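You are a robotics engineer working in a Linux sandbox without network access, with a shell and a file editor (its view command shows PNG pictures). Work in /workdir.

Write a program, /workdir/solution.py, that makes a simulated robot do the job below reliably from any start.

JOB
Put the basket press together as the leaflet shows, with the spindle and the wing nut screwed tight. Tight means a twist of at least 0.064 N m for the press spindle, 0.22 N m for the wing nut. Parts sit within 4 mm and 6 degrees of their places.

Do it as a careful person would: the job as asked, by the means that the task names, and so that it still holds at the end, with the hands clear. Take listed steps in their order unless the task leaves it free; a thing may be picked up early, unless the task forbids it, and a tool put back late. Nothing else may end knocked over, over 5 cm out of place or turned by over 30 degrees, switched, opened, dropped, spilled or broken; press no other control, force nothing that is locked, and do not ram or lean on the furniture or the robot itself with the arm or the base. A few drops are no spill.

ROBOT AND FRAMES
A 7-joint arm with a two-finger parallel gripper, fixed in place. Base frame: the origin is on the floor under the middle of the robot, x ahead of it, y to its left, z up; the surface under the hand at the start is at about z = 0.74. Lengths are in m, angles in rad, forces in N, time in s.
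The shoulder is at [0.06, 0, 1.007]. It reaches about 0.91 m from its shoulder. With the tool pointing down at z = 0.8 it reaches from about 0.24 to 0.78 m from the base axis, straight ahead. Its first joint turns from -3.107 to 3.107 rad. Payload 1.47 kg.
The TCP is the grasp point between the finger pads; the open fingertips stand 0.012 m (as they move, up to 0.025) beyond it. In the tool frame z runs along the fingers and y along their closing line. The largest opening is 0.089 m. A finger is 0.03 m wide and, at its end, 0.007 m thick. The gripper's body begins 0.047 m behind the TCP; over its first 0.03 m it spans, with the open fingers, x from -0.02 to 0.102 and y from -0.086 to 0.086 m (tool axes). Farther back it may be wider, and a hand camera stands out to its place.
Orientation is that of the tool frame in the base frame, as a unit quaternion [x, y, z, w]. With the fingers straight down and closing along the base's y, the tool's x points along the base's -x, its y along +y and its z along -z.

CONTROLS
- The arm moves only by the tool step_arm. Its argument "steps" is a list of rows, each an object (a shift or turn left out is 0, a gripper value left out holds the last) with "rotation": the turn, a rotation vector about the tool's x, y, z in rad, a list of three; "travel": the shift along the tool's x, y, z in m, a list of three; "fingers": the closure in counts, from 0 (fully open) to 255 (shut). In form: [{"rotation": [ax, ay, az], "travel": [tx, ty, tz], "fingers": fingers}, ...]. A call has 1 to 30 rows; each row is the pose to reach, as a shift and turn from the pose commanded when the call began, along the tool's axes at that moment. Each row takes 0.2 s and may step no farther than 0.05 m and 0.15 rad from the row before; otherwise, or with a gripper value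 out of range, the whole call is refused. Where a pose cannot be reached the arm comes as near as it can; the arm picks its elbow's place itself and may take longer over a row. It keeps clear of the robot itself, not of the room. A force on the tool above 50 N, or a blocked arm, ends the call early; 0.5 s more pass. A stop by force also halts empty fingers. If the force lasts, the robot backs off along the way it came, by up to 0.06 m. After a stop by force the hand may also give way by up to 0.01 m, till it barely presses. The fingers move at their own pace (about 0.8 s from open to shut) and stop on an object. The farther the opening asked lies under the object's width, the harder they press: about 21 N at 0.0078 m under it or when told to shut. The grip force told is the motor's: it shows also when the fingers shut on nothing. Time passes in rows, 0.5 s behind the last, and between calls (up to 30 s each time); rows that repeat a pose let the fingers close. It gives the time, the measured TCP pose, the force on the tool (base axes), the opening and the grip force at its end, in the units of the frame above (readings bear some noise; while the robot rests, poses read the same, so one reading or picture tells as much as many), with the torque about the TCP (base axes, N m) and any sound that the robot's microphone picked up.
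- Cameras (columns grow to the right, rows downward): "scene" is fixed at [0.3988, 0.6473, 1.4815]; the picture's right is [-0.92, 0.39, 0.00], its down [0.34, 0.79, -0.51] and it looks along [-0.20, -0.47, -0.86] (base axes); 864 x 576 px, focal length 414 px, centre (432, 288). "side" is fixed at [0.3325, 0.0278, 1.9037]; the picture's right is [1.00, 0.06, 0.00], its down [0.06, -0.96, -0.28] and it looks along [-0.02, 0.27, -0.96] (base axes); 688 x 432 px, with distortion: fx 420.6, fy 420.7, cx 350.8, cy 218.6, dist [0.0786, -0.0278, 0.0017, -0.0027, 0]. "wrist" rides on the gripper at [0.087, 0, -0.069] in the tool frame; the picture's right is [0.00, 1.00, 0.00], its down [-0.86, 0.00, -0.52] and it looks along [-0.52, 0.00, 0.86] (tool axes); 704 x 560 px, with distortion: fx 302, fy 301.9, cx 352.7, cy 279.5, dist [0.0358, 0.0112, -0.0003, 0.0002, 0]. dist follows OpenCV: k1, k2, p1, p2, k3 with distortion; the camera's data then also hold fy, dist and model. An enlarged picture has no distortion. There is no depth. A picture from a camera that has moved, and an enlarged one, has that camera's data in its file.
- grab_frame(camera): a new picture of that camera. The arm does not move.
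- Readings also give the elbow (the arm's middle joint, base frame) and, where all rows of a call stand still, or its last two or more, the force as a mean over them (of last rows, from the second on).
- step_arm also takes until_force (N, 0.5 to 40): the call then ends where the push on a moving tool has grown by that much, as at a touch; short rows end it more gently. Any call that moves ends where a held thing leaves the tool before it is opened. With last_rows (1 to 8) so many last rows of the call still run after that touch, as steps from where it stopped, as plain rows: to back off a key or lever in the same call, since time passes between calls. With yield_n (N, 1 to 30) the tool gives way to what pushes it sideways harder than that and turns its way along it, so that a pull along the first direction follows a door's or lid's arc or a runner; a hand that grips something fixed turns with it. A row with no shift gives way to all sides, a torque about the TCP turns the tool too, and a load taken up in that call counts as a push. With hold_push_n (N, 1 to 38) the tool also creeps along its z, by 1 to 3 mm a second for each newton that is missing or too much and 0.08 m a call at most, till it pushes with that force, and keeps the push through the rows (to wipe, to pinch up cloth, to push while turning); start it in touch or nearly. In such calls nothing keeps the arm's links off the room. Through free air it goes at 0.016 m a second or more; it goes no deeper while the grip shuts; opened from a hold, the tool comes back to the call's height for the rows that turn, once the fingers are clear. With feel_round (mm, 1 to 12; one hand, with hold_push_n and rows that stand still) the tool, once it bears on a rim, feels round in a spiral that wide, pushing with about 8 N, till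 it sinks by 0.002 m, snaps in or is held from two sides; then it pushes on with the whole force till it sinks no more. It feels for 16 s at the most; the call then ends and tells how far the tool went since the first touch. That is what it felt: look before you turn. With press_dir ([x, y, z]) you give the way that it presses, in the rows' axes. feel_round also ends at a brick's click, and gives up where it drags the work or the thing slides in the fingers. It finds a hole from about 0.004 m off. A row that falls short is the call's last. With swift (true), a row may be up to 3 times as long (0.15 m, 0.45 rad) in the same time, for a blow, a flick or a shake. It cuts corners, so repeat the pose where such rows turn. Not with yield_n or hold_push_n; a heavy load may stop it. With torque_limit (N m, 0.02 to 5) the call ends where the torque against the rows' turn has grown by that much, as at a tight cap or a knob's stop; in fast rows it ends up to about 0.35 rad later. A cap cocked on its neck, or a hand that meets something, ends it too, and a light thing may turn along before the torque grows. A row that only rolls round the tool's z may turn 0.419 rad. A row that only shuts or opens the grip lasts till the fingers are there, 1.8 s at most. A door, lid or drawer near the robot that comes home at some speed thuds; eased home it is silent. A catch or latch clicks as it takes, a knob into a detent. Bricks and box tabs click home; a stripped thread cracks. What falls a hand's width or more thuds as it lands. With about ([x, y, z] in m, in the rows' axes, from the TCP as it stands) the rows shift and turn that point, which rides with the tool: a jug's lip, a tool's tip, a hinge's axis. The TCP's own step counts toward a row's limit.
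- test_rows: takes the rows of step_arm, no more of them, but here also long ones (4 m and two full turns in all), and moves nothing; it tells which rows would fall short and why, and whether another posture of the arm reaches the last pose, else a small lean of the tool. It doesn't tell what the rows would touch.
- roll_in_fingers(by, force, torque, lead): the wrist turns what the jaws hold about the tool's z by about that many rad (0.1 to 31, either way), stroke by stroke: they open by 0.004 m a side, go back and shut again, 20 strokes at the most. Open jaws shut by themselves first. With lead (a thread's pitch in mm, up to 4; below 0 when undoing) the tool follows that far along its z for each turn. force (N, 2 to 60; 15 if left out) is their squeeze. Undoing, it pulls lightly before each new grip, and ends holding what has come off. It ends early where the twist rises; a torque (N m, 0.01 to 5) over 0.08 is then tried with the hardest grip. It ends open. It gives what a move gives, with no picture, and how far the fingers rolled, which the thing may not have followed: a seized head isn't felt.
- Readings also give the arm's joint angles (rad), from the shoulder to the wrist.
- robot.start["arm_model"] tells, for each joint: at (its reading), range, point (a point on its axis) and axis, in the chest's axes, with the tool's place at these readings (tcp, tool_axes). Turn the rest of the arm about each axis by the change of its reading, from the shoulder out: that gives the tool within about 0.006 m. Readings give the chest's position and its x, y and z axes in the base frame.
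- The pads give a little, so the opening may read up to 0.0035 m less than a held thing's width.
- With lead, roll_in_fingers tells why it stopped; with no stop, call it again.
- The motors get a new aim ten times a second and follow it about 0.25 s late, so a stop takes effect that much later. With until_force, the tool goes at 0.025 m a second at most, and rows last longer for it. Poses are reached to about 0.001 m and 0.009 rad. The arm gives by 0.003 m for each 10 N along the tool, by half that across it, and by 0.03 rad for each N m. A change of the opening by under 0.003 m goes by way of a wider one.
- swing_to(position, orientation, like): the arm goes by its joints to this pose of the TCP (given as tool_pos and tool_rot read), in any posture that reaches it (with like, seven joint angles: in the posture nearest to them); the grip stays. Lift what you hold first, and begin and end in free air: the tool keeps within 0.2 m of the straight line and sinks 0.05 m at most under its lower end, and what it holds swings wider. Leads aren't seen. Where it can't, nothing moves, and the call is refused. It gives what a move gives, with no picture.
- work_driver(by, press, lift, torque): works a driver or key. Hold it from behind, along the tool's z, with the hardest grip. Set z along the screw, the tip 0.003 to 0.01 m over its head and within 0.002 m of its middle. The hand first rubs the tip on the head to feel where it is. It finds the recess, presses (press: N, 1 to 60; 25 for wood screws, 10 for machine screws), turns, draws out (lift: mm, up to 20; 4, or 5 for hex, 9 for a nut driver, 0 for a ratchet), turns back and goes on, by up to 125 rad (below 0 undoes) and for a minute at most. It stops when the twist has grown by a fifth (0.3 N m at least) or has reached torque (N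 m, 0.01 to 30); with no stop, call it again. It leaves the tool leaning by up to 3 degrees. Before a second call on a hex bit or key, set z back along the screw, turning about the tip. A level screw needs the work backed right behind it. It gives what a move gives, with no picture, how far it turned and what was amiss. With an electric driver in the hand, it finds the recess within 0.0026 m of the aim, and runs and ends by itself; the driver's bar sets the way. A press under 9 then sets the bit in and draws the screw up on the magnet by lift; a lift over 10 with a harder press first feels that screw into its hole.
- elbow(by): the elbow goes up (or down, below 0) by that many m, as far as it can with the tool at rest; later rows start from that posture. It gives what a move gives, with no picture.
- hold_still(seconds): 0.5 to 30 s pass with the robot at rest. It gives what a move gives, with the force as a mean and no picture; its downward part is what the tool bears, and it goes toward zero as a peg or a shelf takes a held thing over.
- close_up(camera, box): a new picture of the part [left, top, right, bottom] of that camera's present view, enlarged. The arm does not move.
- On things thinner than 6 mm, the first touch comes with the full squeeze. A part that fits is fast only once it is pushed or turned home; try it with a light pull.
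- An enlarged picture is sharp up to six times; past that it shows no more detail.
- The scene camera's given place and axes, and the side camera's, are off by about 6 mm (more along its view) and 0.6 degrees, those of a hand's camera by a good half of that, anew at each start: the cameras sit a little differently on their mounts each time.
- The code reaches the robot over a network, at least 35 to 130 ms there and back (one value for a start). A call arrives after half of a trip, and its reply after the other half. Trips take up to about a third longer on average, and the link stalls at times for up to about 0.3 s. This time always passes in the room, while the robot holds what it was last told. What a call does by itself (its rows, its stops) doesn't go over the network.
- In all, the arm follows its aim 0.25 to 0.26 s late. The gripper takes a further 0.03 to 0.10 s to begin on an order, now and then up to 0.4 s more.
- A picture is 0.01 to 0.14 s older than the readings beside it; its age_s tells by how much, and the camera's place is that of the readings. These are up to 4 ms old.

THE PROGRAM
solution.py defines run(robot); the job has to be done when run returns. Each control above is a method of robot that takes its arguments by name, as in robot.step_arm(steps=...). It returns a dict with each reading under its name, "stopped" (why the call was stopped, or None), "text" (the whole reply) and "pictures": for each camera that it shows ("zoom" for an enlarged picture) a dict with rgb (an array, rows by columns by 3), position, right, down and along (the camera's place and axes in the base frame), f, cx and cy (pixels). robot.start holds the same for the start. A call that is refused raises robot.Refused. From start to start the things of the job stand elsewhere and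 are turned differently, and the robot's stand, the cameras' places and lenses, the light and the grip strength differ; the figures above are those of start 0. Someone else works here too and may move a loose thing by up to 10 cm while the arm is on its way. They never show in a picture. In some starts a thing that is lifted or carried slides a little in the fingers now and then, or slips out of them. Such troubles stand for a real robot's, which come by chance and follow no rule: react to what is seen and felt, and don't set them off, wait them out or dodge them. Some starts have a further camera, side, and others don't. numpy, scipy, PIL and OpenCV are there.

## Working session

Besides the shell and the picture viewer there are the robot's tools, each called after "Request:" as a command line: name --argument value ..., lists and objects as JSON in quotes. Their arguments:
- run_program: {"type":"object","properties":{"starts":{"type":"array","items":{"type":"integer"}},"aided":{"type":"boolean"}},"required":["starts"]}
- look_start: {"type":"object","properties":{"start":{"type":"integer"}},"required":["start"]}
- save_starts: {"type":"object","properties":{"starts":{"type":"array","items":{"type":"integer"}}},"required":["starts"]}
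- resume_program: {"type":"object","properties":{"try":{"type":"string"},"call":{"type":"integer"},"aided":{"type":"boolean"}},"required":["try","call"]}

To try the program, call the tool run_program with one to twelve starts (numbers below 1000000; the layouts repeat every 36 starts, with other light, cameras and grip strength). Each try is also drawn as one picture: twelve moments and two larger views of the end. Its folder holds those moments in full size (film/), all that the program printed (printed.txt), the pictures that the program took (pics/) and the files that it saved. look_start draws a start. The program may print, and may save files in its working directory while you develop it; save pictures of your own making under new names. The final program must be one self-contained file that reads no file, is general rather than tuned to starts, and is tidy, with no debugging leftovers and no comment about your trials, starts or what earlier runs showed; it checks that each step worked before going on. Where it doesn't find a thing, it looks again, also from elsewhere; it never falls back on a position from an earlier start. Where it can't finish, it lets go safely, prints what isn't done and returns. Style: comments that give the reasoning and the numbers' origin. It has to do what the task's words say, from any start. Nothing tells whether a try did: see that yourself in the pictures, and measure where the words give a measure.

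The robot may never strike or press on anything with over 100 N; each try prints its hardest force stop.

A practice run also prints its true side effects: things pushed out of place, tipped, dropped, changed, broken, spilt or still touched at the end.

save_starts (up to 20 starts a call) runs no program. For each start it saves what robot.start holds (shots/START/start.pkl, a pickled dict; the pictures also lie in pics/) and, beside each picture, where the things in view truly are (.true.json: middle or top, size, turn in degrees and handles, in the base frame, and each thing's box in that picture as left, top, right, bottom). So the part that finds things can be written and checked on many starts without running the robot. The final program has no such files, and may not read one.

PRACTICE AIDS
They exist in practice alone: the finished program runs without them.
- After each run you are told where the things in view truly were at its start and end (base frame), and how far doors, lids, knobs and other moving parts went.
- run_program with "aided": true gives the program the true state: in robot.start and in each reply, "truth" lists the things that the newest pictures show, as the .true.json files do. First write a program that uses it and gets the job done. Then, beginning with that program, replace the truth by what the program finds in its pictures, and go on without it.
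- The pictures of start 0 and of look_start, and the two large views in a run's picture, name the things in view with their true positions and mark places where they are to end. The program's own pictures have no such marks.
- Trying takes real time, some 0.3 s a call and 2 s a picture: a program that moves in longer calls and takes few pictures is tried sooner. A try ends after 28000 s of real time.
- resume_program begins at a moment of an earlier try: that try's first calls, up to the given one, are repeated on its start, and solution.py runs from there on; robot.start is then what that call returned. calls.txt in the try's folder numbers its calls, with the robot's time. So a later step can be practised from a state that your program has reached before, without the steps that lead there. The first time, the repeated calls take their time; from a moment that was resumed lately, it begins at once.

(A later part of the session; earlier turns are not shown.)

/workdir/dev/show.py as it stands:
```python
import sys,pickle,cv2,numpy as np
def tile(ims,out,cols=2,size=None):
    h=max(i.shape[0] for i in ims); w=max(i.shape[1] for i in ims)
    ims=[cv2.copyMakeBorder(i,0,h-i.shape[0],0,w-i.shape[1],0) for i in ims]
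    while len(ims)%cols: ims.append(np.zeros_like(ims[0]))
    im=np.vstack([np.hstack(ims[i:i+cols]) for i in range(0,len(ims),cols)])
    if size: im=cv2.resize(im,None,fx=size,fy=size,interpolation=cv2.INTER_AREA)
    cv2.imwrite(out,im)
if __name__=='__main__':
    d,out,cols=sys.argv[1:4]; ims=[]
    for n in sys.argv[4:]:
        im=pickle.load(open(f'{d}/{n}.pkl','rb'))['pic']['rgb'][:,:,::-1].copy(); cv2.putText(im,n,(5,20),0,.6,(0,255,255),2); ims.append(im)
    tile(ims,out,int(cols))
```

```bash
cd /workdir; ls runs | tail -30; cat dev/x1.py; cat dev/t7.py dev/truth.py dev/pics.py; cat runs/014_start23/printed.txt | cut -c1-220 | head -70
```

```text
002_start1
004_start7
005_start23
006_start23
007_start23
007_start59
008_start23
009_start23
010_start23
012_start16
013_start0
013_start1
013_start10
013_start19
013_start20
013_start27
013_start28
013_start29
013_start31
013_start32
013_start35
013_start9
014_start23
015_start23
def experiment(job, goal):
    arm=job.arm
    job.held.seat=inverse(job.grip.seat); arm.pivot=job.held.seat[:3,3]
    job.aim(goal)
    r=arm.robot; p=apply(job.held.pose,[0,0,.03]); c=r.start['pictures']['scene'] if 'scene' in r.start.get('pictures',{}) else r.grab_frame(camera='scene')['pictures']['scene']
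    d=p-np.array(c['position']); u=np.array([d@c['right'],d@c['down']])/(d@c['along'])*c['f']+[c['cx'],c['cy']]
    r.close_up(camera='scene',box=[int(u[0]-72),int(u[1]-48),int(u[0]+72),int(u[1]+48)])
    ax=arm.pose[:3,0].copy(); ay=arm.pose[:3,1].copy(); ax[2]=ay[2]=0
    for dx,dy in [(0,0),(1.5,0),(-1.5,0),(3,0),(-3,0),(0,1.5),(0,-1.5),(0,3),(0,-3)]:
        off=(dx*ax+dy*ay)/1000
        mouth=shifted(job.hold_at(goal,goal.entry+.004),off)
        arm.line(mouth,until_force=8); arm.settle(mouth)
        def where(): d=(job.held.pose-pose_of(goal))[:3,3]*1000; f=np.array(arm.reply['wrist_force']); return f"at x{d@ax:.1f} y{d@ay:.1f} z{d[2]:.1f} f x{f@ax:.1f} y{f@ay:.1f} z{f[2]:.1f}"
        w0=where()
        arm.step([np.eye(4)]*10,hold_push_n=8,yield_n=1.5); log((dx,dy),w0,'->',where(),arm.reply['stopped'])
        if dx==0 and dy==0: print(arm.reply['text'])
        arm.line(shifted(arm.pose,(goal.entry+.004-job.above(goal))*UP),pace=.008)
from lib import *
import sys
for s in map(int,sys.argv[1:]):
    tint,err,seats,room,table=pickle.load(open(f'/tmp/bench{s}.pkl','rb'))
    job=Job(Fake()); b=job.bench; b.room,b.table=room,table
    for t,seat in zip(b.things,seats): t.seat=seat
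    r,h=polar(b.pan.pose[:3,3]); print(s,'pan',round(r,3))
    if r>.635: b.pan.put(shifted(b.pan.pose,(.625-r)*level(h)))
    def fit(thing,goals):
        for _ in range(3):
            t=time.time()
            try: grip,goal=job.plan(thing,goals)
            except GiveUp as e: print('   GIVEUP',e,polar(thing.pose[:3,3])); thing.put(goals[0].seat,b.pan); return
            A=thing.pose@spin(grip.skew)@grip.seat; B=pose_of(goal)@grip.seat; kit=b.solids(thing); t1=time.time()-t
            hand=HAND+finger_solids(round(grip.width,3))+thing.shape.solids.at(inverse(grip.seat)); t=time.time()
            w=way_to(b,kit,hand,inverse(grip.seat)[:3,3],shifted(A,.04*UP),shifted(B,(goal.entry+.02)*UP))
            lean=np.degrees(np.arccos(min(1,-A[2,2])))
            if thing.shape is not STAVE or lean>1 or goal.base is not b.pan: print(f'   {thing.name[:8]:8} r{polar(thing.pose[:3,3])[0]:.2f} lean {lean:.0f} skew {grip.skew} w{grip.width:.3f} roll {to_joint_like(A)[3]:.1f}>{to_joint_like(B)[3]:.1f} crowd {crowding(b,kit,A,grip.opening):.2f} {crowding(b,kit,B,grip.width+LET_GO):.2f} {"" if goal.base is b.pan else "FERRY"} top {w[1][2,3]:.2f} t {t1:.1f} {time.time()-t:.1f}')
            thing.put(goal.seat,goal.base)
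            if goal.base is b.pan: return
    job.fit=fit
    job.stack(b.disc,FLOOR,SOCKET_TOP); job.fit_staves()
    fit(b.hoop,[Goal(b.pan, upright((FLOOR + STAVE_SHOULDER) * UP, yaw), STAVE_TOP - STAVE_SHOULDER) for yaw in (PI / 2, -PI / 2)])
    job.stack(b.follower,.069,.155); job.stack(b.spindle,.0403,.143); b.spindle.seat=pose(.0293*UP)
    job.stack(b.blocks[0],.143,.2253,.014); job.stack(b.blocks[1],.165,.2253); job.stack(b.washer,.187,.2253)
    fit(b.nut,[Goal(b.pan,upright(.2135*UP,polar(b.pan.pose[:3,3])[1]-yaw_of(b.pan.pose)+y),.012) for y in (PI/2,-PI/2)])
import pickle,json,numpy as np,glob
def truth(s):
    T={}
    for f in glob.glob(f'/workdir/shots/{s%36}/pics/*.true.json'):
        j=json.load(open(f))
        for t in (j if isinstance(j,list) else j['things']):
            T.setdefault(t['name'].split()[-1],set()).add(tuple(t['centre'][:2])+(t['yaw'],))
    T={k:np.array(sorted(v)) for k,v in T.items()}
    a=np.radians(T['pan'][0,2]-90); T['pan'][0,:2]-=.008*np.array([np.cos(a),np.sin(a)]); T['pan'][0,2]-=90
    return T
if __name__=='__main__':
  for s in range(36):
    o=''
    for n,v in sorted(truth(s).items()):
        d=v[:,:2]-[.06,0]; r=np.hypot(*d.T); h=np.degrees(np.arctan2(d[:,1],d[:,0]))
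        o+=f" {n[:4]} {r.min():.2f}"+(f"-{r.max():.2f}" if len(v)>1 else '')+f"@{h.min():.0f}"+(f"..{h.max():.0f}" if len(v)>1 else '')
    print(s,o)
import sys,glob,cv2
from show import tile
d=sys.argv[1]; cols=int(sys.argv[2]); sc=float(sys.argv[3]); fs=sorted(glob.glob(f'/workdir/runs/{d}/pics/*_zoom.png'),key=lambda f:int(f.split('/')[-1].split('_')[0]))
if len(sys.argv)>4: fs=[f for f in fs if any(int(a.split('-')[0])<=int(f.split('/')[-1].split('_')[0])<=int(a.split('-')[-1]) for a in sys.argv[4:])]
ims=[]
for f in fs:
    im=cv2.imread(f); cv2.putText(im,f.split('/')[-1].split('_')[0],(5,30),0,1,(0,255,255),2); ims.append(im)
tile(ims,'/workdir/dev/a.jpg',cols,sc)
[18 39] == fit drain disc q [ 0.1 -0.3  0.   2.3  0.   0.8 -0. ]
[18 39] take drain disc [ 0.656 -0.353  0.74 ] pick [ 0.692 -0.535  0.771 -0.25   0.     0.    -0.   ] place [ 0.441  0.107  0.816 -0.079  0.     0.     0.   ] pan
[21 47] track drain disc 0.83 [-0.118 -0.55 ] 0.00
[27 55] gripped 28.20 [-0.017 -0.047  0.478] [0.7, -0.7, -0.7]
[30 60] in hand drain disc 0.73 [-1.296  0.092 -0.421] [-0.026  0.744 -0.005]
[30 60] track pan 0.94 [ 0.35 -0.13] 0.00
[35 68] lowered stopped in row 10: the force on the tool changed by as much as was asked; the commanded pose now lies on the row's line, as far along as the tool got 0.31 [ 0.215 -0.293] [0.5, 0.8, -2.2]
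[38 70] track pan 0.88 [ 0.048 -0.064] -0.00
[38 70] seated drain disc 0.85 [ 0.894 -0.125 -0.647] [-0.088  0.692  0.003]
[38 70] == fit stave q [ 0.1  0.1  0.1  2.3 -0.   0.8  0.1]
[38 70] take stave [0.446 0.224 0.746] pick [ 0.447  0.525  0.84   0.987  0.     0.    -0.   ] place [ 0.503  0.129  0.879 -1.41   0.     0.     0.   ] pan
[41 74] track rack 0.70 [0.191 0.375] -0.00
[50 85] gripped 12.00 [-0.058  0.089  0.422] [0.1, 0.1, 1.0]
[53 92] in hand stave 0.81 [-5.7 -0.1  4. ] [ 0.149  1.942 -0.03 ]
[53 92] track pan 0.90 [-0.565 -0.047] -0.00
[58 97] lowered stopped in row 7: the force on the tool changed by as much as was asked; the commanded pose now lies on the row's line, as far along as the tool got 13.53 [-0.033  1.861] [0.3, -0.1, -0.4]
[59 99] pushed None -1.94 [0.232 2.489] [-1.1, 2.4, 1.4]
[62 102] track pan 0.86 [ 0.174 -0.298] 0.00
[62 102] seated stave 0.70 [ 0.08  -0.146  0.139] [ 0.005  0.005 -0.11 ]
[62 102] == fit stave q [ 0.1  0.1 -0.   1.9  0.   1.1  1.4]
[62 102] take stave [0.449 0.27  0.746] pick [0.474 0.606 0.84  0.903 0.    0.    0.   ] place [ 0.5    0.064  0.879  1.273  0.     0.    -0.   ] pan
[65 108] track rack 0.71 [-0.061  0.274] -0.00
[74 119] gripped 11.80 [ 0.306 -1.096  0.766] [1.4, -0.5, 0.1]
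[77 123] in hand stave 0.84 [-3.4 -0.1  2.7] [0.143 0.509 0.009]
[77 123] track pan 0.83 [0.567 0.441] -0.00
[82 133] lowered None -1.81 [-0.558 -1.291] [-0.3, -3.5, 1.7]
[85 136] track pan 0.82 [-0.244  0.369] -0.00
[85 136] seated stave 0.72 [ 0.002  0.048 -0.039] [-0.012  0.045  0.128]
[85 136] == fit stave q [ 0.   0.1  0.1  2.  -0.   1.1 -1.3]
[85 136] take stave [0.51  0.22  0.746] pick [ 0.501  0.455  0.84   1.052  0.     0.    -0.   ] place [ 0.491  0.189  0.879 -0.949  0.     0.     0.   ] pan
[88 139] track rack 0.73 [ 0.197 -0.236] 0.00
[97 149] gripped 11.90 [ 0.281 -0.144  0.569] [-0.2, 0.0, -0.4]
[100 155] in hand stave 0.72 [-0.63   0.118  0.242] [-0.065 -0.49   0.106]
[100 155] track pan 0.79 [-0.061 -0.235] 0.00
[105 165] lowered None -0.41 [-0.851  0.886] [-1.7, -0.3, 2.7]
[108 168] track pan 0.80 [-0.123  0.066] -0.00
[108 168] seated stave 0.68 [ 0.297  0.24  -0.591] [-0.039 -0.251 -0.236]
[108 168] == fit stave q [ 0.1  0.1  0.1  2.  -0.   1.1  1. ]
[108 168] take stave [0.452 0.316 0.746] pick [0.504 0.678 0.84  0.831 0.    0.    0.   ] place [0.484 0.009 0.879 0.803 0.    0.    0.   ] pan
[111 174] track rack 0.70 [0.016 0.248] -0.00
[120 185] gripped 11.70 [ 0.469 -0.634 -0.448] [-1.1, -0.4, 0.2]
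[123 190] in hand stave 0.80 [-5.8 -0.3  5.1] [-0.076  1.848 -0.089]
[123 190] track pan 0.77 [ 0.376 -0.278] 0.00
[127 198] lowered stopped in row 4: the force on the tool changed by as much as was asked; the commanded pose now lies on the row's line, as far along as the tool got 21.48 [ 0.662 -0.237] [0.1, 0.0, 1.1]
[128 199] pushed None 21.27 [ 1.323 -0.582] [-0.4, -1.7, 7.8]
Traceback (most recent call last):
  File "solution.py", line 1349, in run
    job.work()
    ~~~~~~~~^^
  File "solution.py", line 1336, in work
    self.fit_staves()
    ~~~~~~~~~~~~~~~^^
  File "solution.py", line 1328, in fit_staves
    self.fit(stave, [Goal(bench.pan, socket @ spin(yaw), SOCKET_TOP - FLOOR) for yaw in (0, PI)])
    ~~~~~~~~^^^^^^^^^^^^^^^^^^^^^^^^^^^^^^^^^^^^^^^^^^^^^^^^^^^^^^^^^^^^^^^^^^^^^^^^^^^^^^^^^^^^^
  File "solution.py", line 1308, in fit
    raise Mishap('stuck')
<run_path>.Mishap: stuck
```

View /workdir/start0/pics/000_scene.png

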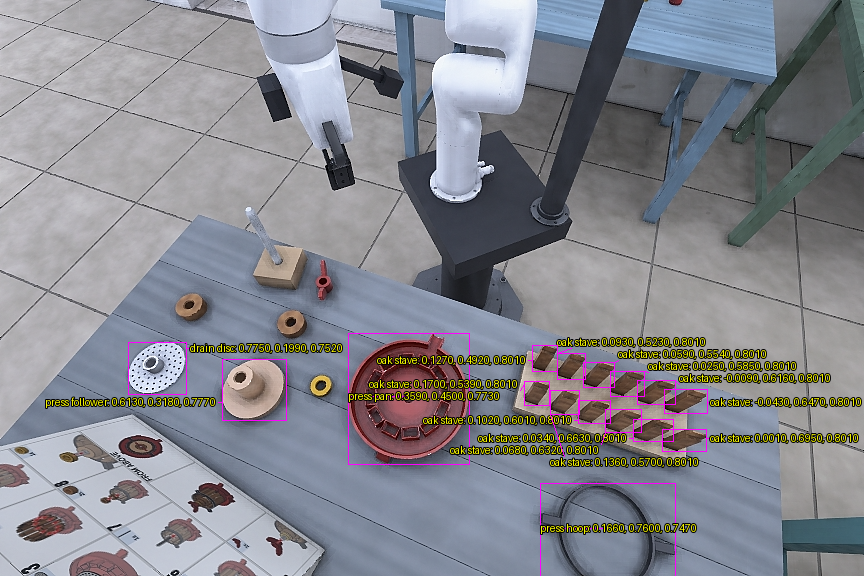

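```bash
cd /workdir; cat dev/e4.py | head -80; echo ------; cat dev/e5.py | head -80; echo; for r in 008_start23 009_start23 010_start23; do echo == $r; cut -c1-250 runs/$r/printed.txt | tail -45; done
```

```text
def run(robot):
    a=Arm(robot)
    pan=np.array([.4992,.0474])
    a.move(a.p+[0,0,.06],down(0)); a.snap('top',box=MID)
    o=pick(a,'b1',[.5624,-.2228],.744+.0223,0,.075,safe=1.02)
    put(a,'b1',pan+o[:2],.965+.0263+.004,.1,0,.065,safe=1.02)
    pt=np.array([.725,-.004,.762]); p,R=viewpose(pt,.3,0,np.radians(31)); a.move([*a.p[:2],1.05]); a.move([*p[:2],1.05],R); pic=a.zoom_on('b2',pt,.04,a.campose())
    im=pic['rgb'].astype(int); m=(im[...,0]-im[...,2]>45); v,u=np.nonzero(m); v=View(pic),np.array([u.mean(),v.mean()]); v[0].setcal(np.array([.64,-1.07,5,-2.55,-11.06,9.35])/1000); b=v[0].onz(v[1],.762); print(b)
    o=pick(a,'b2',b[:2],.744+.0223,0,.075,safe=1.02)
    put(a,'b2',pan+o[:2],.965+.0263+.004,.08,0,.065,safe=1.02)
    o=pick(a,'w',[.4194,-.1453],.743+.024,0,.06,safe=1.02)
    put(a,'w',pan+o[:2],.965+.027+.004,.05,0,.055,safe=1.02)
    yaw=np.arctan2(.0069,.0862)
    o=pick(a,'n',[.5086,-.1332],.746+.0247,yaw,.05,safe=1.02)
    put(a,'n',pan+o[:2],.965+.0307+.004,.02,yaw,0,safe=1.02)
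    print(a.last['text'])
------
def roll(a,ang,dz=0,step=.14,**kw):
    n=int(np.ceil(abs(ang)/step)); P=[(a.p+[0,0,dz*k/n],a.R@Rz(ang*k/n)) for k in range(1,n+1)]
    return a.rows(P,**kw)
def run(robot):
    a=Arm(robot); a.snap('n0',box=MID)
    c=a.mp.copy(); a.R=down(np.arctan2(a.mR[1,0],a.mR[0,0]))
    r=roll(a,np.pi/2,-.00075,torque_limit=.15); print(0,brief(r),a.q[6])
    for i in range(13):
        z=a.p[2]
        a.rows([(a.p,a.R)],fingers=cnt(.05)); 
        P=[(a.p+[0,0,.04],a.R)]; a.rows(P); roll(a,-np.pi,step=.41); 
        if i in (0,5): a.snap('up%d'%i,box=MID)
        a.move(a.p+[0,0,-.04],step=.02); r=a.rows([(a.p,a.R)],fingers=255); print(i,'grip',brief(r))
        R0=a.mR.copy()
        r=roll(a,np.pi,-.0015,torque_limit=.15); print(i,'turn',brief(r),a.q[6])
        if r['stopped']: break
    print(r['text'])
    a.snap('n1',box=MID)
    for t in (.2,.3,.35):
        r=roll(a,.6,0,step=.03,torque_limit=t); print(t,brief(r),a.q[6]); print(brief(a.r.hold_still(seconds=1)))
    a.snap('n2',box=MID)

== 008_start23
b1 grip t: 191.5 | tool_pos: [0.5627, -0.223, 0.7664] | wrist_force: [0.0, 0.5, -0.5] | mean force: [-0.2, 0.0, -0.09] | moment: [-0.01, 0.04, 0.0] | gripper_width: 0.052 | grip_force: 23.4
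b1 lift t: 194.9 | tool_pos: [0.5633, -0.222, 0.8169] | wrist_force: [-0.4, -0.8, -1.0] | mean force: [-0.1, -0.02, -0.21] | moment: [0.02, 0.01, -0.02] | gripper_width: 0.052 | grip_force: 22.9
b1 down t: 204.6 | tool_pos: [0.5004, 0.0481, 0.9173] | wrist_force: [-0.7, -0.8, 0.1] | moment: [-0.02, -0.02, 0.0] | gripper_width: 0.0515 | grip_force: 22.3 | stopped in row 17: the force on the tool changed by as much as was asked; the commanded 
[ 0.7265 -0.0075  0.762 ]
b2 grip t: 219.1 | tool_pos: [0.7269, -0.0074, 0.7662] | wrist_force: [-0.9, -0.2, 0.2] | mean force: [0.1, -0.37, -0.21] | moment: [0.0, -0.02, 0.01] | gripper_width: 0.0512 | grip_force: 23.2
b2 lift t: 222.6 | tool_pos: [0.726, -0.0071, 0.8171] | wrist_force: [0.2, -0.3, -0.5] | mean force: [0.29, 0.26, -0.29] | moment: [0.01, 0.03, -0.03] | gripper_width: 0.0512 | grip_force: 23.3
b2 down t: 233.8 | tool_pos: [0.5, 0.0469, 0.9313] | wrist_force: [-1.1, -0.1, 0.8] | moment: [-0.04, -0.03, 0.02] | gripper_width: 0.0512 | grip_force: 21.9 | stopped in row 15: the force on the tool changed by as much as was asked; the commanded po
w grip t: 245.7 | tool_pos: [0.4191, -0.1459, 0.7667] | wrist_force: [-0.4, -0.3, 0.2] | mean force: [-0.22, -0.23, 0.08] | moment: [0.05, 0.01, 0.02] | gripper_width: 0.0378 | grip_force: 22.4
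w lift t: 249.2 | tool_pos: [0.4195, -0.1444, 0.8172] | wrist_force: [-0.8, -1.2, -0.7] | mean force: [-0.21, 0.12, -0.93] | moment: [0.03, -0.02, 0.01] | gripper_width: 0.0378 | grip_force: 22.5
w down t: 259.0 | tool_pos: [0.4993, 0.0462, 0.9868] | wrist_force: [-0.2, 0.7, 0.8] | moment: [0.03, 0.04, -0.01] | gripper_width: 0.0378 | grip_force: 22.8 | stopped in row 4: the force on the tool changed by as much as was asked; the commanded pos
n grip t: 269.6 | tool_pos: [0.5086, -0.1329, 0.7708] | wrist_force: [-0.3, 0.7, 0.6] | mean force: [0.0, 0.34, -0.02] | moment: [0.0, -0.02, -0.01] | gripper_width: 0.0302 | grip_force: 23.5
n lift t: 273.2 | tool_pos: [0.5078, -0.1329, 0.8216] | wrist_force: [0.2, -0.8, -1.1] | mean force: [-0.12, 0.07, -1.64] | moment: [0.02, 0.02, -0.01] | gripper_width: 0.0302 | grip_force: 23.7
n down t: 280.0 | tool_pos: [0.4985, 0.0477, 0.9842] | wrist_force: [0.2, -0.2, -2.6] | moment: [0.01, -0.02, -0.03] | gripper_width: 0.0302 | grip_force: 22.9 | stopped in row 5: the force on the tool changed by as much as was asked; the commanded p
t: 280.0
tool_pos: [0.4985, 0.0477, 0.9842]
tool_rot: [0.999, 0.04, 0.001, 0.0]
wrist_force: [0.2, -0.2, -2.6]
moment: [0.01, -0.02, -0.03]
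gripper_width: 0.0302
grip_force: 22.9
joint angles: [0.052, -0.106, 0.054, 2.108, 0.005, 1.136, 0.024]
elbow: [0.0815, 0.0048, 1.3015]
joints allow a turn about the tool's z of: [2.967, -2.967]
chest position: [0.0, -0.0, 1.0068]
chest axes: [[1.0, 0.0, -0.0001], [0.0, 1.0, 0.0], [0.0001, 0.0, 1.0]]
stopped in row 5: the force on the tool changed by as much as was asked; the commanded pose now lies on the row's line, as far along as the tool got
== 009_start23
0 t: 205.1 | tool_pos: [0.4994, 0.0477, 0.9943] | wrist_force: [-0.3, 0.5, -1.1] | moment: [-0.02, 0.04, 0.0] | gripper_width: 0.052 | grip_force: 22.7 1.662
0 grip t: 211.1 | tool_pos: [0.4991, 0.0472, 0.9937] | wrist_force: [0.2, 0.4, -0.2] | mean force: [0.13, -0.18, -0.52] | moment: [0.0, -0.02, 0.0] | gripper_width: 0.052 | grip_force: 22.0
0 turn t: 216.2 | tool_pos: [0.4999, 0.0482, 0.9922] | wrist_force: [-0.4, 0.0, -0.1] | moment: [-0.01, -0.01, 0.01] | gripper_width: 0.052 | grip_force: 21.6 1.67
1 grip t: 222.1 | tool_pos: [0.5, 0.0479, 0.9925] | wrist_force: [0.3, -0.3, -0.7] | mean force: [0.06, -0.02, -0.36] | moment: [0.01, 0.04, 0.02] | gripper_width: 0.052 | grip_force: 21.3
1 turn t: 227.3 | tool_pos: [0.5007, 0.0472, 0.99] | wrist_force: [-0.3, 0.1, 0.2] | moment: [0.01, 0.0, 0.0] | gripper_width: 0.052 | grip_force: 21.5 1.67
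2 grip t: 233.4 | tool_pos: [0.5003, 0.0469, 0.9894] | wrist_force: [-0.3, 0.4, -0.9] | mean force: [-0.06, -0.19, -0.32] | moment: [0.02, -0.02, 0.03] | gripper_width: 0.052 | grip_force: 21.9
2 turn t: 238.6 | tool_pos: [0.5003, 0.0477, 0.9884] | wrist_force: [-0.7, 0.1, -1.0] | moment: [0.01, -0.04, -0.01] | gripper_width: 0.052 | grip_force: 21.5 1.674
3 grip t: 244.9 | tool_pos: [0.4993, 0.0479, 0.9877] | wrist_force: [0.1, -0.6, -0.4] | mean force: [-0.01, -0.07, 0.22] | moment: [0.02, -0.02, -0.02] | gripper_width: 0.052 | grip_force: 21.3
3 turn t: 250.1 | tool_pos: [0.4999, 0.0474, 0.9877] | wrist_force: [-0.4, -0.1, 0.2] | moment: [0.01, -0.04, 0.0] | gripper_width: 0.052 | grip_force: 20.9 1.665
4 grip t: 256.5 | tool_pos: [0.4998, 0.0487, 0.9869] | wrist_force: [0.1, -0.3, 0.1] | mean force: [0.23, -0.16, -0.37] | moment: [0.01, -0.04, -0.01] | gripper_width: 0.052 | grip_force: 21.8
4 turn t: 261.7 | tool_pos: [0.5, 0.0477, 0.986] | wrist_force: [0.0, -0.3, -0.8] | moment: [0.0, 0.0, -0.01] | gripper_width: 0.052 | grip_force: 21.6 1.676
5 grip t: 268.1 | tool_pos: [0.4999, 0.0482, 0.9858] | wrist_force: [-0.1, -0.5, -0.8] | mean force: [-0.23, -0.03, -0.44] | moment: [0.02, 0.02, -0.02] | gripper_width: 0.052 | grip_force: 21.6
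5 turn t: 273.3 | tool_pos: [0.4997, 0.0479, 0.9842] | wrist_force: [-0.5, -0.6, -1.1] | moment: [0.02, -0.01, 0.01] | gripper_width: 0.052 | grip_force: 21.4 1.676
6 grip t: 279.8 | tool_pos: [0.5003, 0.0479, 0.9842] | wrist_force: [-0.5, -0.1, -0.3] | mean force: [-0.09, 0.06, -0.05] | moment: [0.01, -0.02, 0.0] | gripper_width: 0.052 | grip_force: 21.2
6 turn t: 285.0 | tool_pos: [0.5002, 0.0474, 0.9828] | wrist_force: [-0.2, 0.4, -0.9] | moment: [0.0, 0.0, 0.04] | gripper_width: 0.052 | grip_force: 21.2 1.674
7 grip t: 291.4 | tool_pos: [0.5003, 0.048, 0.9834] | wrist_force: [-0.1, -0.3, -0.2] | mean force: [-0.42, 0.18, -0.43] | moment: [-0.02, 0.01, 0.02] | gripper_width: 0.052 | grip_force: 21.0
7 turn t: 296.6 | tool_pos: [0.4997, 0.048, 0.9816] | wrist_force: [-0.2, 0.0, -0.5] | moment: [0.01, -0.02, 0.01] | gripper_width: 0.052 | grip_force: 21.3 1.674
8 grip t: 302.9 | tool_pos: [0.5001, 0.0477, 0.9812] | wrist_force: [-0.3, -0.2, -0.3] | mean force: [-0.72, -0.27, -0.29] | moment: [0.02, -0.01, 0.01] | gripper_width: 0.052 | grip_force: 21.3
8 turn t: 308.1 | tool_pos: [0.4997, 0.048, 0.9802] | wrist_force: [0.5, 1.2, -0.8] | moment: [-0.01, -0.03, -0.01] | gripper_width: 0.052 | grip_force: 21.2 1.677
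9 grip t: 314.0 | tool_pos: [0.4992, 0.0472, 0.9802] | wrist_force: [0.2, 0.0, -0.8] | mean force: [0.34, -0.11, -0.38] | moment: [0.0, 0.0, -0.01] | gripper_width: 0.052 | grip_force: 21.6
9 turn t: 319.1 | tool_pos: [0.5003, 0.0473, 0.9788] | wrist_force: [-0.6, 0.3, -0.8] | moment: [0.02, 0.0, 0.01] | gripper_width: 0.052 | grip_force: 21.8 1.676
10 grip t: 325.5 | tool_pos: [0.4998, 0.0476, 0.9781] | wrist_force: [0.3, -1.4, -0.1] | mean force: [-0.09, 0.12, -0.46] | moment: [-0.01, 0.0, 0.02] | gripper_width: 0.052 | grip_force: 21.3
10 turn t: 330.7 | tool_pos: [0.5002, 0.0471, 0.9777] | wrist_force: [-0.9, 0.3, 0.0] | moment: [0.04, -0.02, 0.01] | gripper_width: 0.052 | grip_force: 21.3 1.676
11 grip t: 337.1 | tool_pos: [0.4998, 0.0474, 0.9766] | wrist_force: [-0.6, -0.5, -0.3] | mean force: [-0.09, 0.17, -0.17] | moment: [0.01, 0.02, -0.03] | gripper_width: 0.052 | grip_force: 21.3
11 turn t: 342.2 | tool_pos: [0.4998, 0.0476, 0.9765] | wrist_force: [-0.3, -0.1, 0.3] | moment: [0.0, -0.04, -0.02] | gripper_width: 0.052 | grip_force: 21.5 1.672
12 grip t: 348.2 | tool_pos: [0.4992, 0.0478, 0.9752] | wrist_force: [-0.5, 0.1, -0.7] | mean force: [0.11, -0.08, -0.33] | moment: [-0.01, 0.03, -0.01] | gripper_width: 0.052 | grip_force: 21.3
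12 turn t: 353.4 | tool_pos: [0.5002, 0.047, 0.9735] | wrist_force: [-0.7, 0.6, -0.3] | moment: [0.02, -0.02, 0.01] | gripper_width: 0.052 | grip_force: 21.5 1.674
t: 353.4
tool_pos: [0.5002, 0.047, 0.9735]
tool_rot: [0.708, -0.706, -0.001, 0.002]
wrist_force: [-0.7, 0.6, -0.3]
moment: [0.02, -0.02, 0.01]
gripper_width: 0.052
grip_force: 21.5
joint angles: [0.061, -0.089, 0.045, 2.119, 0.003, 1.115, 1.674]
elbow: [0.0856, 0.0041, 1.3043]
joints allow a turn about the tool's z of: [1.396, -4.712]
chest position: [0.0, -0.0, 1.0068]
chest axes: [[1.0, 0.0, 0.0], [0.0, 1.0, 0.0], [0.0, 0.0, 1.0]]
0.2 t: 358.1 | tool_pos: [0.4998, 0.0474, 0.9733] | wrist_force: [0.0, -0.1, -0.4] | moment: [-0.01, 0.03, -0.01] | gripper_width: 0.052 | grip_force: 21.2 2.272
t: 359.6 | tool_pos: [0.4998, 0.0473, 0.9732] | wrist_force: [-0.5, 0.0, -0.4] | mean force: [-0.31, 0.01, -0.45] | moment: [0.01, 0.02, 0.02] | gripper_width: 0.052 | grip_force: 21.6
0.3 t: 364.2 | tool_pos: [0.4999, 0.0475, 0.9734] | wrist_force: [-2.9, -0.8, 0.7] | moment: [-0.01, 0.01, 0.01] | gripper_width: 0.052 | grip_force: 21.8 2.869
t: 365.8 | tool_pos: [0.5001, 0.0478, 0.9733] | wrist_force: [-3.4, -1.4, 0.5] | mean force: [-2.98, -0.73, 0.18] | moment: [0.01, 0.06, 0.01] | gripper_width: 0.052 | grip_force: 21.6
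0.35 t: 370.3 | tool_pos: [0.5, 0.048, 0.9735] | wrist_force: [-2.4, -0.3, -0.3] | moment: [-0.01, 0.01, -0.03] | gripper_width: 0.052 | grip_force: 21.7 3.061
t: 371.9 | tool_pos: [0.4999, 0.048, 0.9736] | wrist_force: [-1.3, 0.3, -0.5] | mean force: [-2.41, -0.02, -0.87] | moment: [0.0, 0.01, -0.01] | gripper_width: 0.052 | grip_force: 21.9
== 010_start23
0 t: 282.5 | tool_pos: [0.4987, 0.0485, 0.9847] | wrist_force: [1.9, 1.5, 2.9] | moment: [-0.04, 0.13, 0.02] | gripper_width: 0.0299 | grip_force: 22.9 1.59
0 grip t: 289.3 | tool_pos: [0.4986, 0.0469, 0.9834] | wrist_force: [4.5, 0.5, 0.4] | mean force: [2.48, 0.08, -0.11] | moment: [-0.02, -0.04, 0.04] | gripper_width: 0.03 | grip_force: 22.9
0 turn t: 294.5 | tool_pos: [0.499, 0.0486, 0.9825] | wrist_force: [2.0, 2.3, 1.9] | moment: [0.02, 0.07, 0.03] | gripper_width: 0.03 | grip_force: 22.7 1.592
1 grip t: 300.8 | tool_pos: [0.4987, 0.0468, 0.9811] | wrist_force: [2.4, 1.3, 0.5] | mean force: [1.09, 0.4, -0.19] | moment: [-0.02, -0.03, 0.01] | gripper_width: 0.0299 | grip_force: 22.7
1 turn t: 305.9 | tool_pos: [0.4987, 0.0489, 0.9801] | wrist_force: [3.5, 1.1, 0.0] | moment: [0.03, 0.04, 0.03] | gripper_width: 0.0299 | grip_force: 22.8 1.595
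2 grip t: 312.2 | tool_pos: [0.4986, 0.0487, 0.9799] | wrist_force: [3.2, -0.4, 0.2] | mean force: [1.84, 0.15, -0.01] | moment: [0.01, -0.09, -0.01] | gripper_width: 0.0295 | grip_force: 23.0
2 turn t: 317.4 | tool_pos: [0.4989, 0.0474, 0.9789] | wrist_force: [1.2, -1.0, 1.0] | moment: [-0.06, 0.07, 0.02] | gripper_width: 0.0295 | grip_force: 23.1 1.595
3 grip t: 323.8 | tool_pos: [0.4987, 0.0482, 0.978] | wrist_force: [2.5, 1.1, 0.5] | mean force: [1.01, 0.15, 0.04] | moment: [-0.01, -0.01, -0.01] | gripper_width: 0.0302 | grip_force: 22.3
3 turn t: 329.0 | tool_pos: [0.4989, 0.0473, 0.977] | wrist_force: [2.4, -2.0, 1.6] | moment: [-0.05, 0.02, 0.0] | gripper_width: 0.0302 | grip_force: 23.7 1.595
4 grip t: 335.5 | tool_pos: [0.4985, 0.0478, 0.9766] | wrist_force: [3.7, -0.7, 0.2] | mean force: [1.89, 0.39, -0.06] | moment: [0.01, -0.04, -0.04] | gripper_width: 0.03 | grip_force: 22.2
4 turn t: 340.6 | tool_pos: [0.4988, 0.0478, 0.9757] | wrist_force: [2.6, -0.2, 2.1] | moment: [-0.06, 0.08, 0.03] | gripper_width: 0.03 | grip_force: 23.0 1.597
5 grip t: 347.0 | tool_pos: [0.4988, 0.048, 0.9749] | wrist_force: [0.1, -0.2, 0.3] | mean force: [0.53, -0.28, 0.02] | moment: [0.01, -0.02, 0.02] | gripper_width: 0.0301 | grip_force: 22.9
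5 turn t: 352.1 | tool_pos: [0.4988, 0.048, 0.9737] | wrist_force: [1.0, -1.8, 1.9] | moment: [-0.04, 0.02, 0.0] | gripper_width: 0.0301 | grip_force: 22.9 1.6
6 grip t: 358.6 | tool_pos: [0.4987, 0.0477, 0.973] | wrist_force: [1.2, -0.8, 0.6] | mean force: [0.53, 0.29, -0.08] | moment: [0.01, -0.03, 0.0] | gripper_width: 0.0299 | grip_force: 22.4
6 turn t: 363.8 | tool_pos: [0.4986, 0.048, 0.9719] | wrist_force: [3.0, 1.7, 0.3] | moment: [-0.04, 0.01, 0.0] | gripper_width: 0.0299 | grip_force: 23.1 1.592
7 grip t: 370.3 | tool_pos: [0.4989, 0.0469, 0.9719] | wrist_force: [0.2, 0.3, -0.2] | mean force: [0.06, 0.17, -0.04] | moment: [0.02, 0.01, 0.01] | gripper_width: 0.0302 | grip_force: 23.7
7 turn t: 375.4 | tool_pos: [0.4987, 0.0488, 0.9707] | wrist_force: [3.6, 2.8, 0.0] | moment: [0.02, 0.12, -0.03] | gripper_width: 0.0302 | grip_force: 23.6 1.606
8 grip t: 381.9 | tool_pos: [0.4987, 0.0483, 0.9701] | wrist_force: [2.7, 0.5, 0.2] | mean force: [1.63, 0.43, 0.21] | moment: [0.0, -0.04, 0.0] | gripper_width: 0.0301 | grip_force: 23.1
8 turn t: 387.2 | tool_pos: [0.4989, 0.0476, 0.9689] | wrist_force: [0.2, -0.4, 0.3] | moment: [-0.03, 0.02, 0.03] | gripper_width: 0.0301 | grip_force: 22.8 1.606
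9 grip t: 393.6 | tool_pos: [0.4987, 0.0471, 0.9692] | wrist_force: [3.4, -0.3, 0.1] | mean force: [2.49, 0.22, 0.13] | moment: [-0.02, -0.06, 0.02] | gripper_width: 0.0303 | grip_force: 22.8
9 turn t: 398.8 | tool_pos: [0.4987, 0.0487, 0.9683] | wrist_force: [0.7, 2.1, 1.6] | moment: [0.02, 0.07, 0.01] | gripper_width: 0.0303 | grip_force: 22.7 1.613
10 grip t: 405.2 | tool_pos: [0.4989, 0.0475, 0.9675] | wrist_force: [-0.2, 0.2, -0.4] | mean force: [0.04, 0.12, -0.21] | moment: [0.01, -0.02, -0.03] | gripper_width: 0.0299 | grip_force: 22.5
10 turn t: 410.4 | tool_pos: [0.4988, 0.0485, 0.9664] | wrist_force: [0.7, 0.5, -0.2] | moment: [0.0, 0.03, 0.0] | gripper_width: 0.0299 | grip_force: 22.4 1.609
11 grip t: 416.7 | tool_pos: [0.4989, 0.047, 0.9659] | wrist_force: [0.0, 0.3, -0.1] | mean force: [0.2, -0.08, 0.3] | moment: [-0.01, 0.0, -0.01] | gripper_width: 0.0298 | grip_force: 22.7
11 turn t: 420.7 | tool_pos: [0.4981, 0.0483, 0.9652] | wrist_force: [0.2, 0.2, 0.0] | moment: [0.04, 0.0, -0.13] | gripper_width: 0.0298 | grip_force: 23.0 | stopped in row 16: the torque grew by the amount asked; the commanded pose is now the measu
t: 420.7
tool_pos: [0.4981, 0.0483, 0.9652]
tool_rot: [0.975, -0.223, 0.001, 0.001]
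wrist_force: [0.2, 0.2, 0.0]
moment: [0.04, 0.0, -0.13]
gripper_width: 0.0298
grip_force: 23.0
joint angles: [0.206, -0.091, -0.093, 2.149, -0.014, 1.084, 0.571]
elbow: [0.0839, -0.0001, 1.305]
joints allow a turn about the tool's z of: [2.443, -3.665]
chest position: [0.0, -0.0, 1.0068]
chest axes: [[1.0, 0.0, 0.0], [0.0, 1.0, 0.0], [0.0, 0.0, 1.0]]
stopped in row 16: the torque grew by the amount asked; the commanded pose is now the measured one
0.2 t: 425.2 | tool_pos: [0.4981, 0.0487, 0.9652] | wrist_force: [-0.4, 0.6, 0.8] | moment: [-0.01, -0.01, -0.13] | gripper_width: 0.0288 | grip_force: 23.2 | stopped in row 12: the torque grew by the amount asked; the commanded pose is now the measu
t: 426.8 | tool_pos: [0.498, 0.0487, 0.9652] | wrist_force: [-0.4, 0.6, -0.4] | mean force: [0.04, 0.17, 0.17] | moment: [0.0, -0.03, -0.11] | gripper_width: 0.0288 | grip_force: 23.3
0.3 t: 430.5 | tool_pos: [0.4982, 0.049, 0.9649] | wrist_force: [-0.4, -0.3, 0.4] | moment: [0.01, 0.02, -0.03] | gripper_width: 0.0293 | grip_force: 23.1 | stopped in row 9: the torque grew by the amount asked; the commanded pose is now the measured
t: 432.1 | tool_pos: [0.4982, 0.049, 0.9649] | wrist_force: [0.0, 0.3, 0.4] | mean force: [0.18, -0.08, 0.03] | moment: [-0.01, 0.0, -0.06] | gripper_width: 0.0293 | grip_force: 22.7
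0.35 t: 434.4 | tool_pos: [0.4984, 0.049, 0.9649] | wrist_force: [0.3, -0.5, 0.0] | moment: [0.02, 0.0, -0.14] | gripper_width: 0.029 | grip_force: 22.1 | stopped in row 5: the torque grew by the amount asked; the commanded pose is now the measured o
t: 436.0 | tool_pos: [0.4984, 0.049, 0.9649] | wrist_force: [1.0, -0.4, -0.2] | mean force: [0.43, -0.19, -0.14] | moment: [0.04, 0.03, -0.11] | gripper_width: 0.029 | grip_force: 22.9
```

```bash
cd /workdir; cat runs/015_start23/printed.txt | cut -c1-260 | tail -50; ls runs/014_start23 | head -30; ls runs/
```

```text
[128 195] in hand stave 0.50 [ 0.083 -0.123 -2.814] [-0.5 -7.3  0.1]
[128 195] track pan 0.69 [0.024 0.195] 0.00
[135 205] (0, 0) at x1.1 y1.1 z26.4 f x-1.0 y0.4 z18.4 -> at x-0.3 y0.2 z26.4 f x-0.6 y-0.4 z7.8 None
t: 205.1
tool_pos: [0.544, 0.0055, 0.9023]
tool_rot: [0.916, 0.397, 0.057, -0.027]
wrist_force: [-0.7, -0.1, 7.8]
mean force: [0.99, -0.13, 9.11]
moment: [0.08, -0.03, 0.0]
gripper_width: 0.0118
grip_force: 23.1
joint angles: [-0.056, 0.07, 0.033, 2.178, 0.127, 0.817, -0.925]
elbow: [0.1333, -0.0033, 1.2959]
joints allow a turn about the tool's z of: [4.014, -2.094]
chest position: [-0.0001, -0.0, 1.0068]
chest axes: [[1.0, 0.0, 0.0001], [0.0, 1.0, 0.0], [-0.0001, 0.0, 1.0]]
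[141 212] (1.5, 0) at x2.0 y0.4 z26.3 f x-4.1 y1.2 z12.2 -> at x2.2 y0.0 z26.2 f x-1.7 y0.5 z6.7 None
[147 218] (-1.5, 0) at x-1.9 y-0.7 z25.8 f x-0.3 y-1.1 z6.8 -> at x-2.1 y-0.3 z25.8 f x-0.5 y-0.6 z7.6 None
[153 224] (3, 0) at x3.7 y0.5 z25.9 f x-2.5 y-0.6 z6.6 -> at x3.7 y0.5 z25.9 f x-2.3 y0.4 z7.2 None
[159 231] (-3, 0) at x-3.2 y0.2 z26.7 f x-0.5 y-0.4 z0.5 -> at x-1.4 y2.2 z25.4 f x-1.2 y-1.5 z6.7 None
[165 238] (0, 1.5) at x0.5 y0.4 z25.6 f x-1.3 y-0.2 z4.8 -> at x1.1 y0.8 z25.5 f x-1.7 y-0.3 z6.9 None
[171 244] (0, -1.5) at x-0.8 y-2.1 z25.6 f x-0.4 y-0.3 z4.2 -> at x-0.4 y-1.9 z25.5 f x-0.8 y-0.3 z7.7 None
[177 250] (0, 3) at x-0.6 y3.9 z25.4 f x0.1 y0.1 z3.6 -> at x-0.5 y3.9 z25.5 f x-0.5 y0.3 z8.8 None
[183 257] (0, -3) at x-0.3 y-3.0 z25.3 f x-1.5 y3.8 z3.3 -> at x0.5 y-2.8 z25.6 f x-2.7 y1.8 z6.8 None
calls.txt
film
film.png
pics
printed.txt
solution.py
state_104.z
state_108.z
state_126.z
state_18.z
state_34.z
state_38.z
state_57.z
state_62.z
state_81.z
state_85.z
002_start1
004_start7
005_start23
006_start23
007_start23
007_start59
008_start23
009_start23
010_start23
012_start16
013_start0
013_start1
013_start10
013_start19
013_start20
013_start27
013_start28
013_start29
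013_start31
013_start32
013_start35
013_start9
014_start23
015_start23
```

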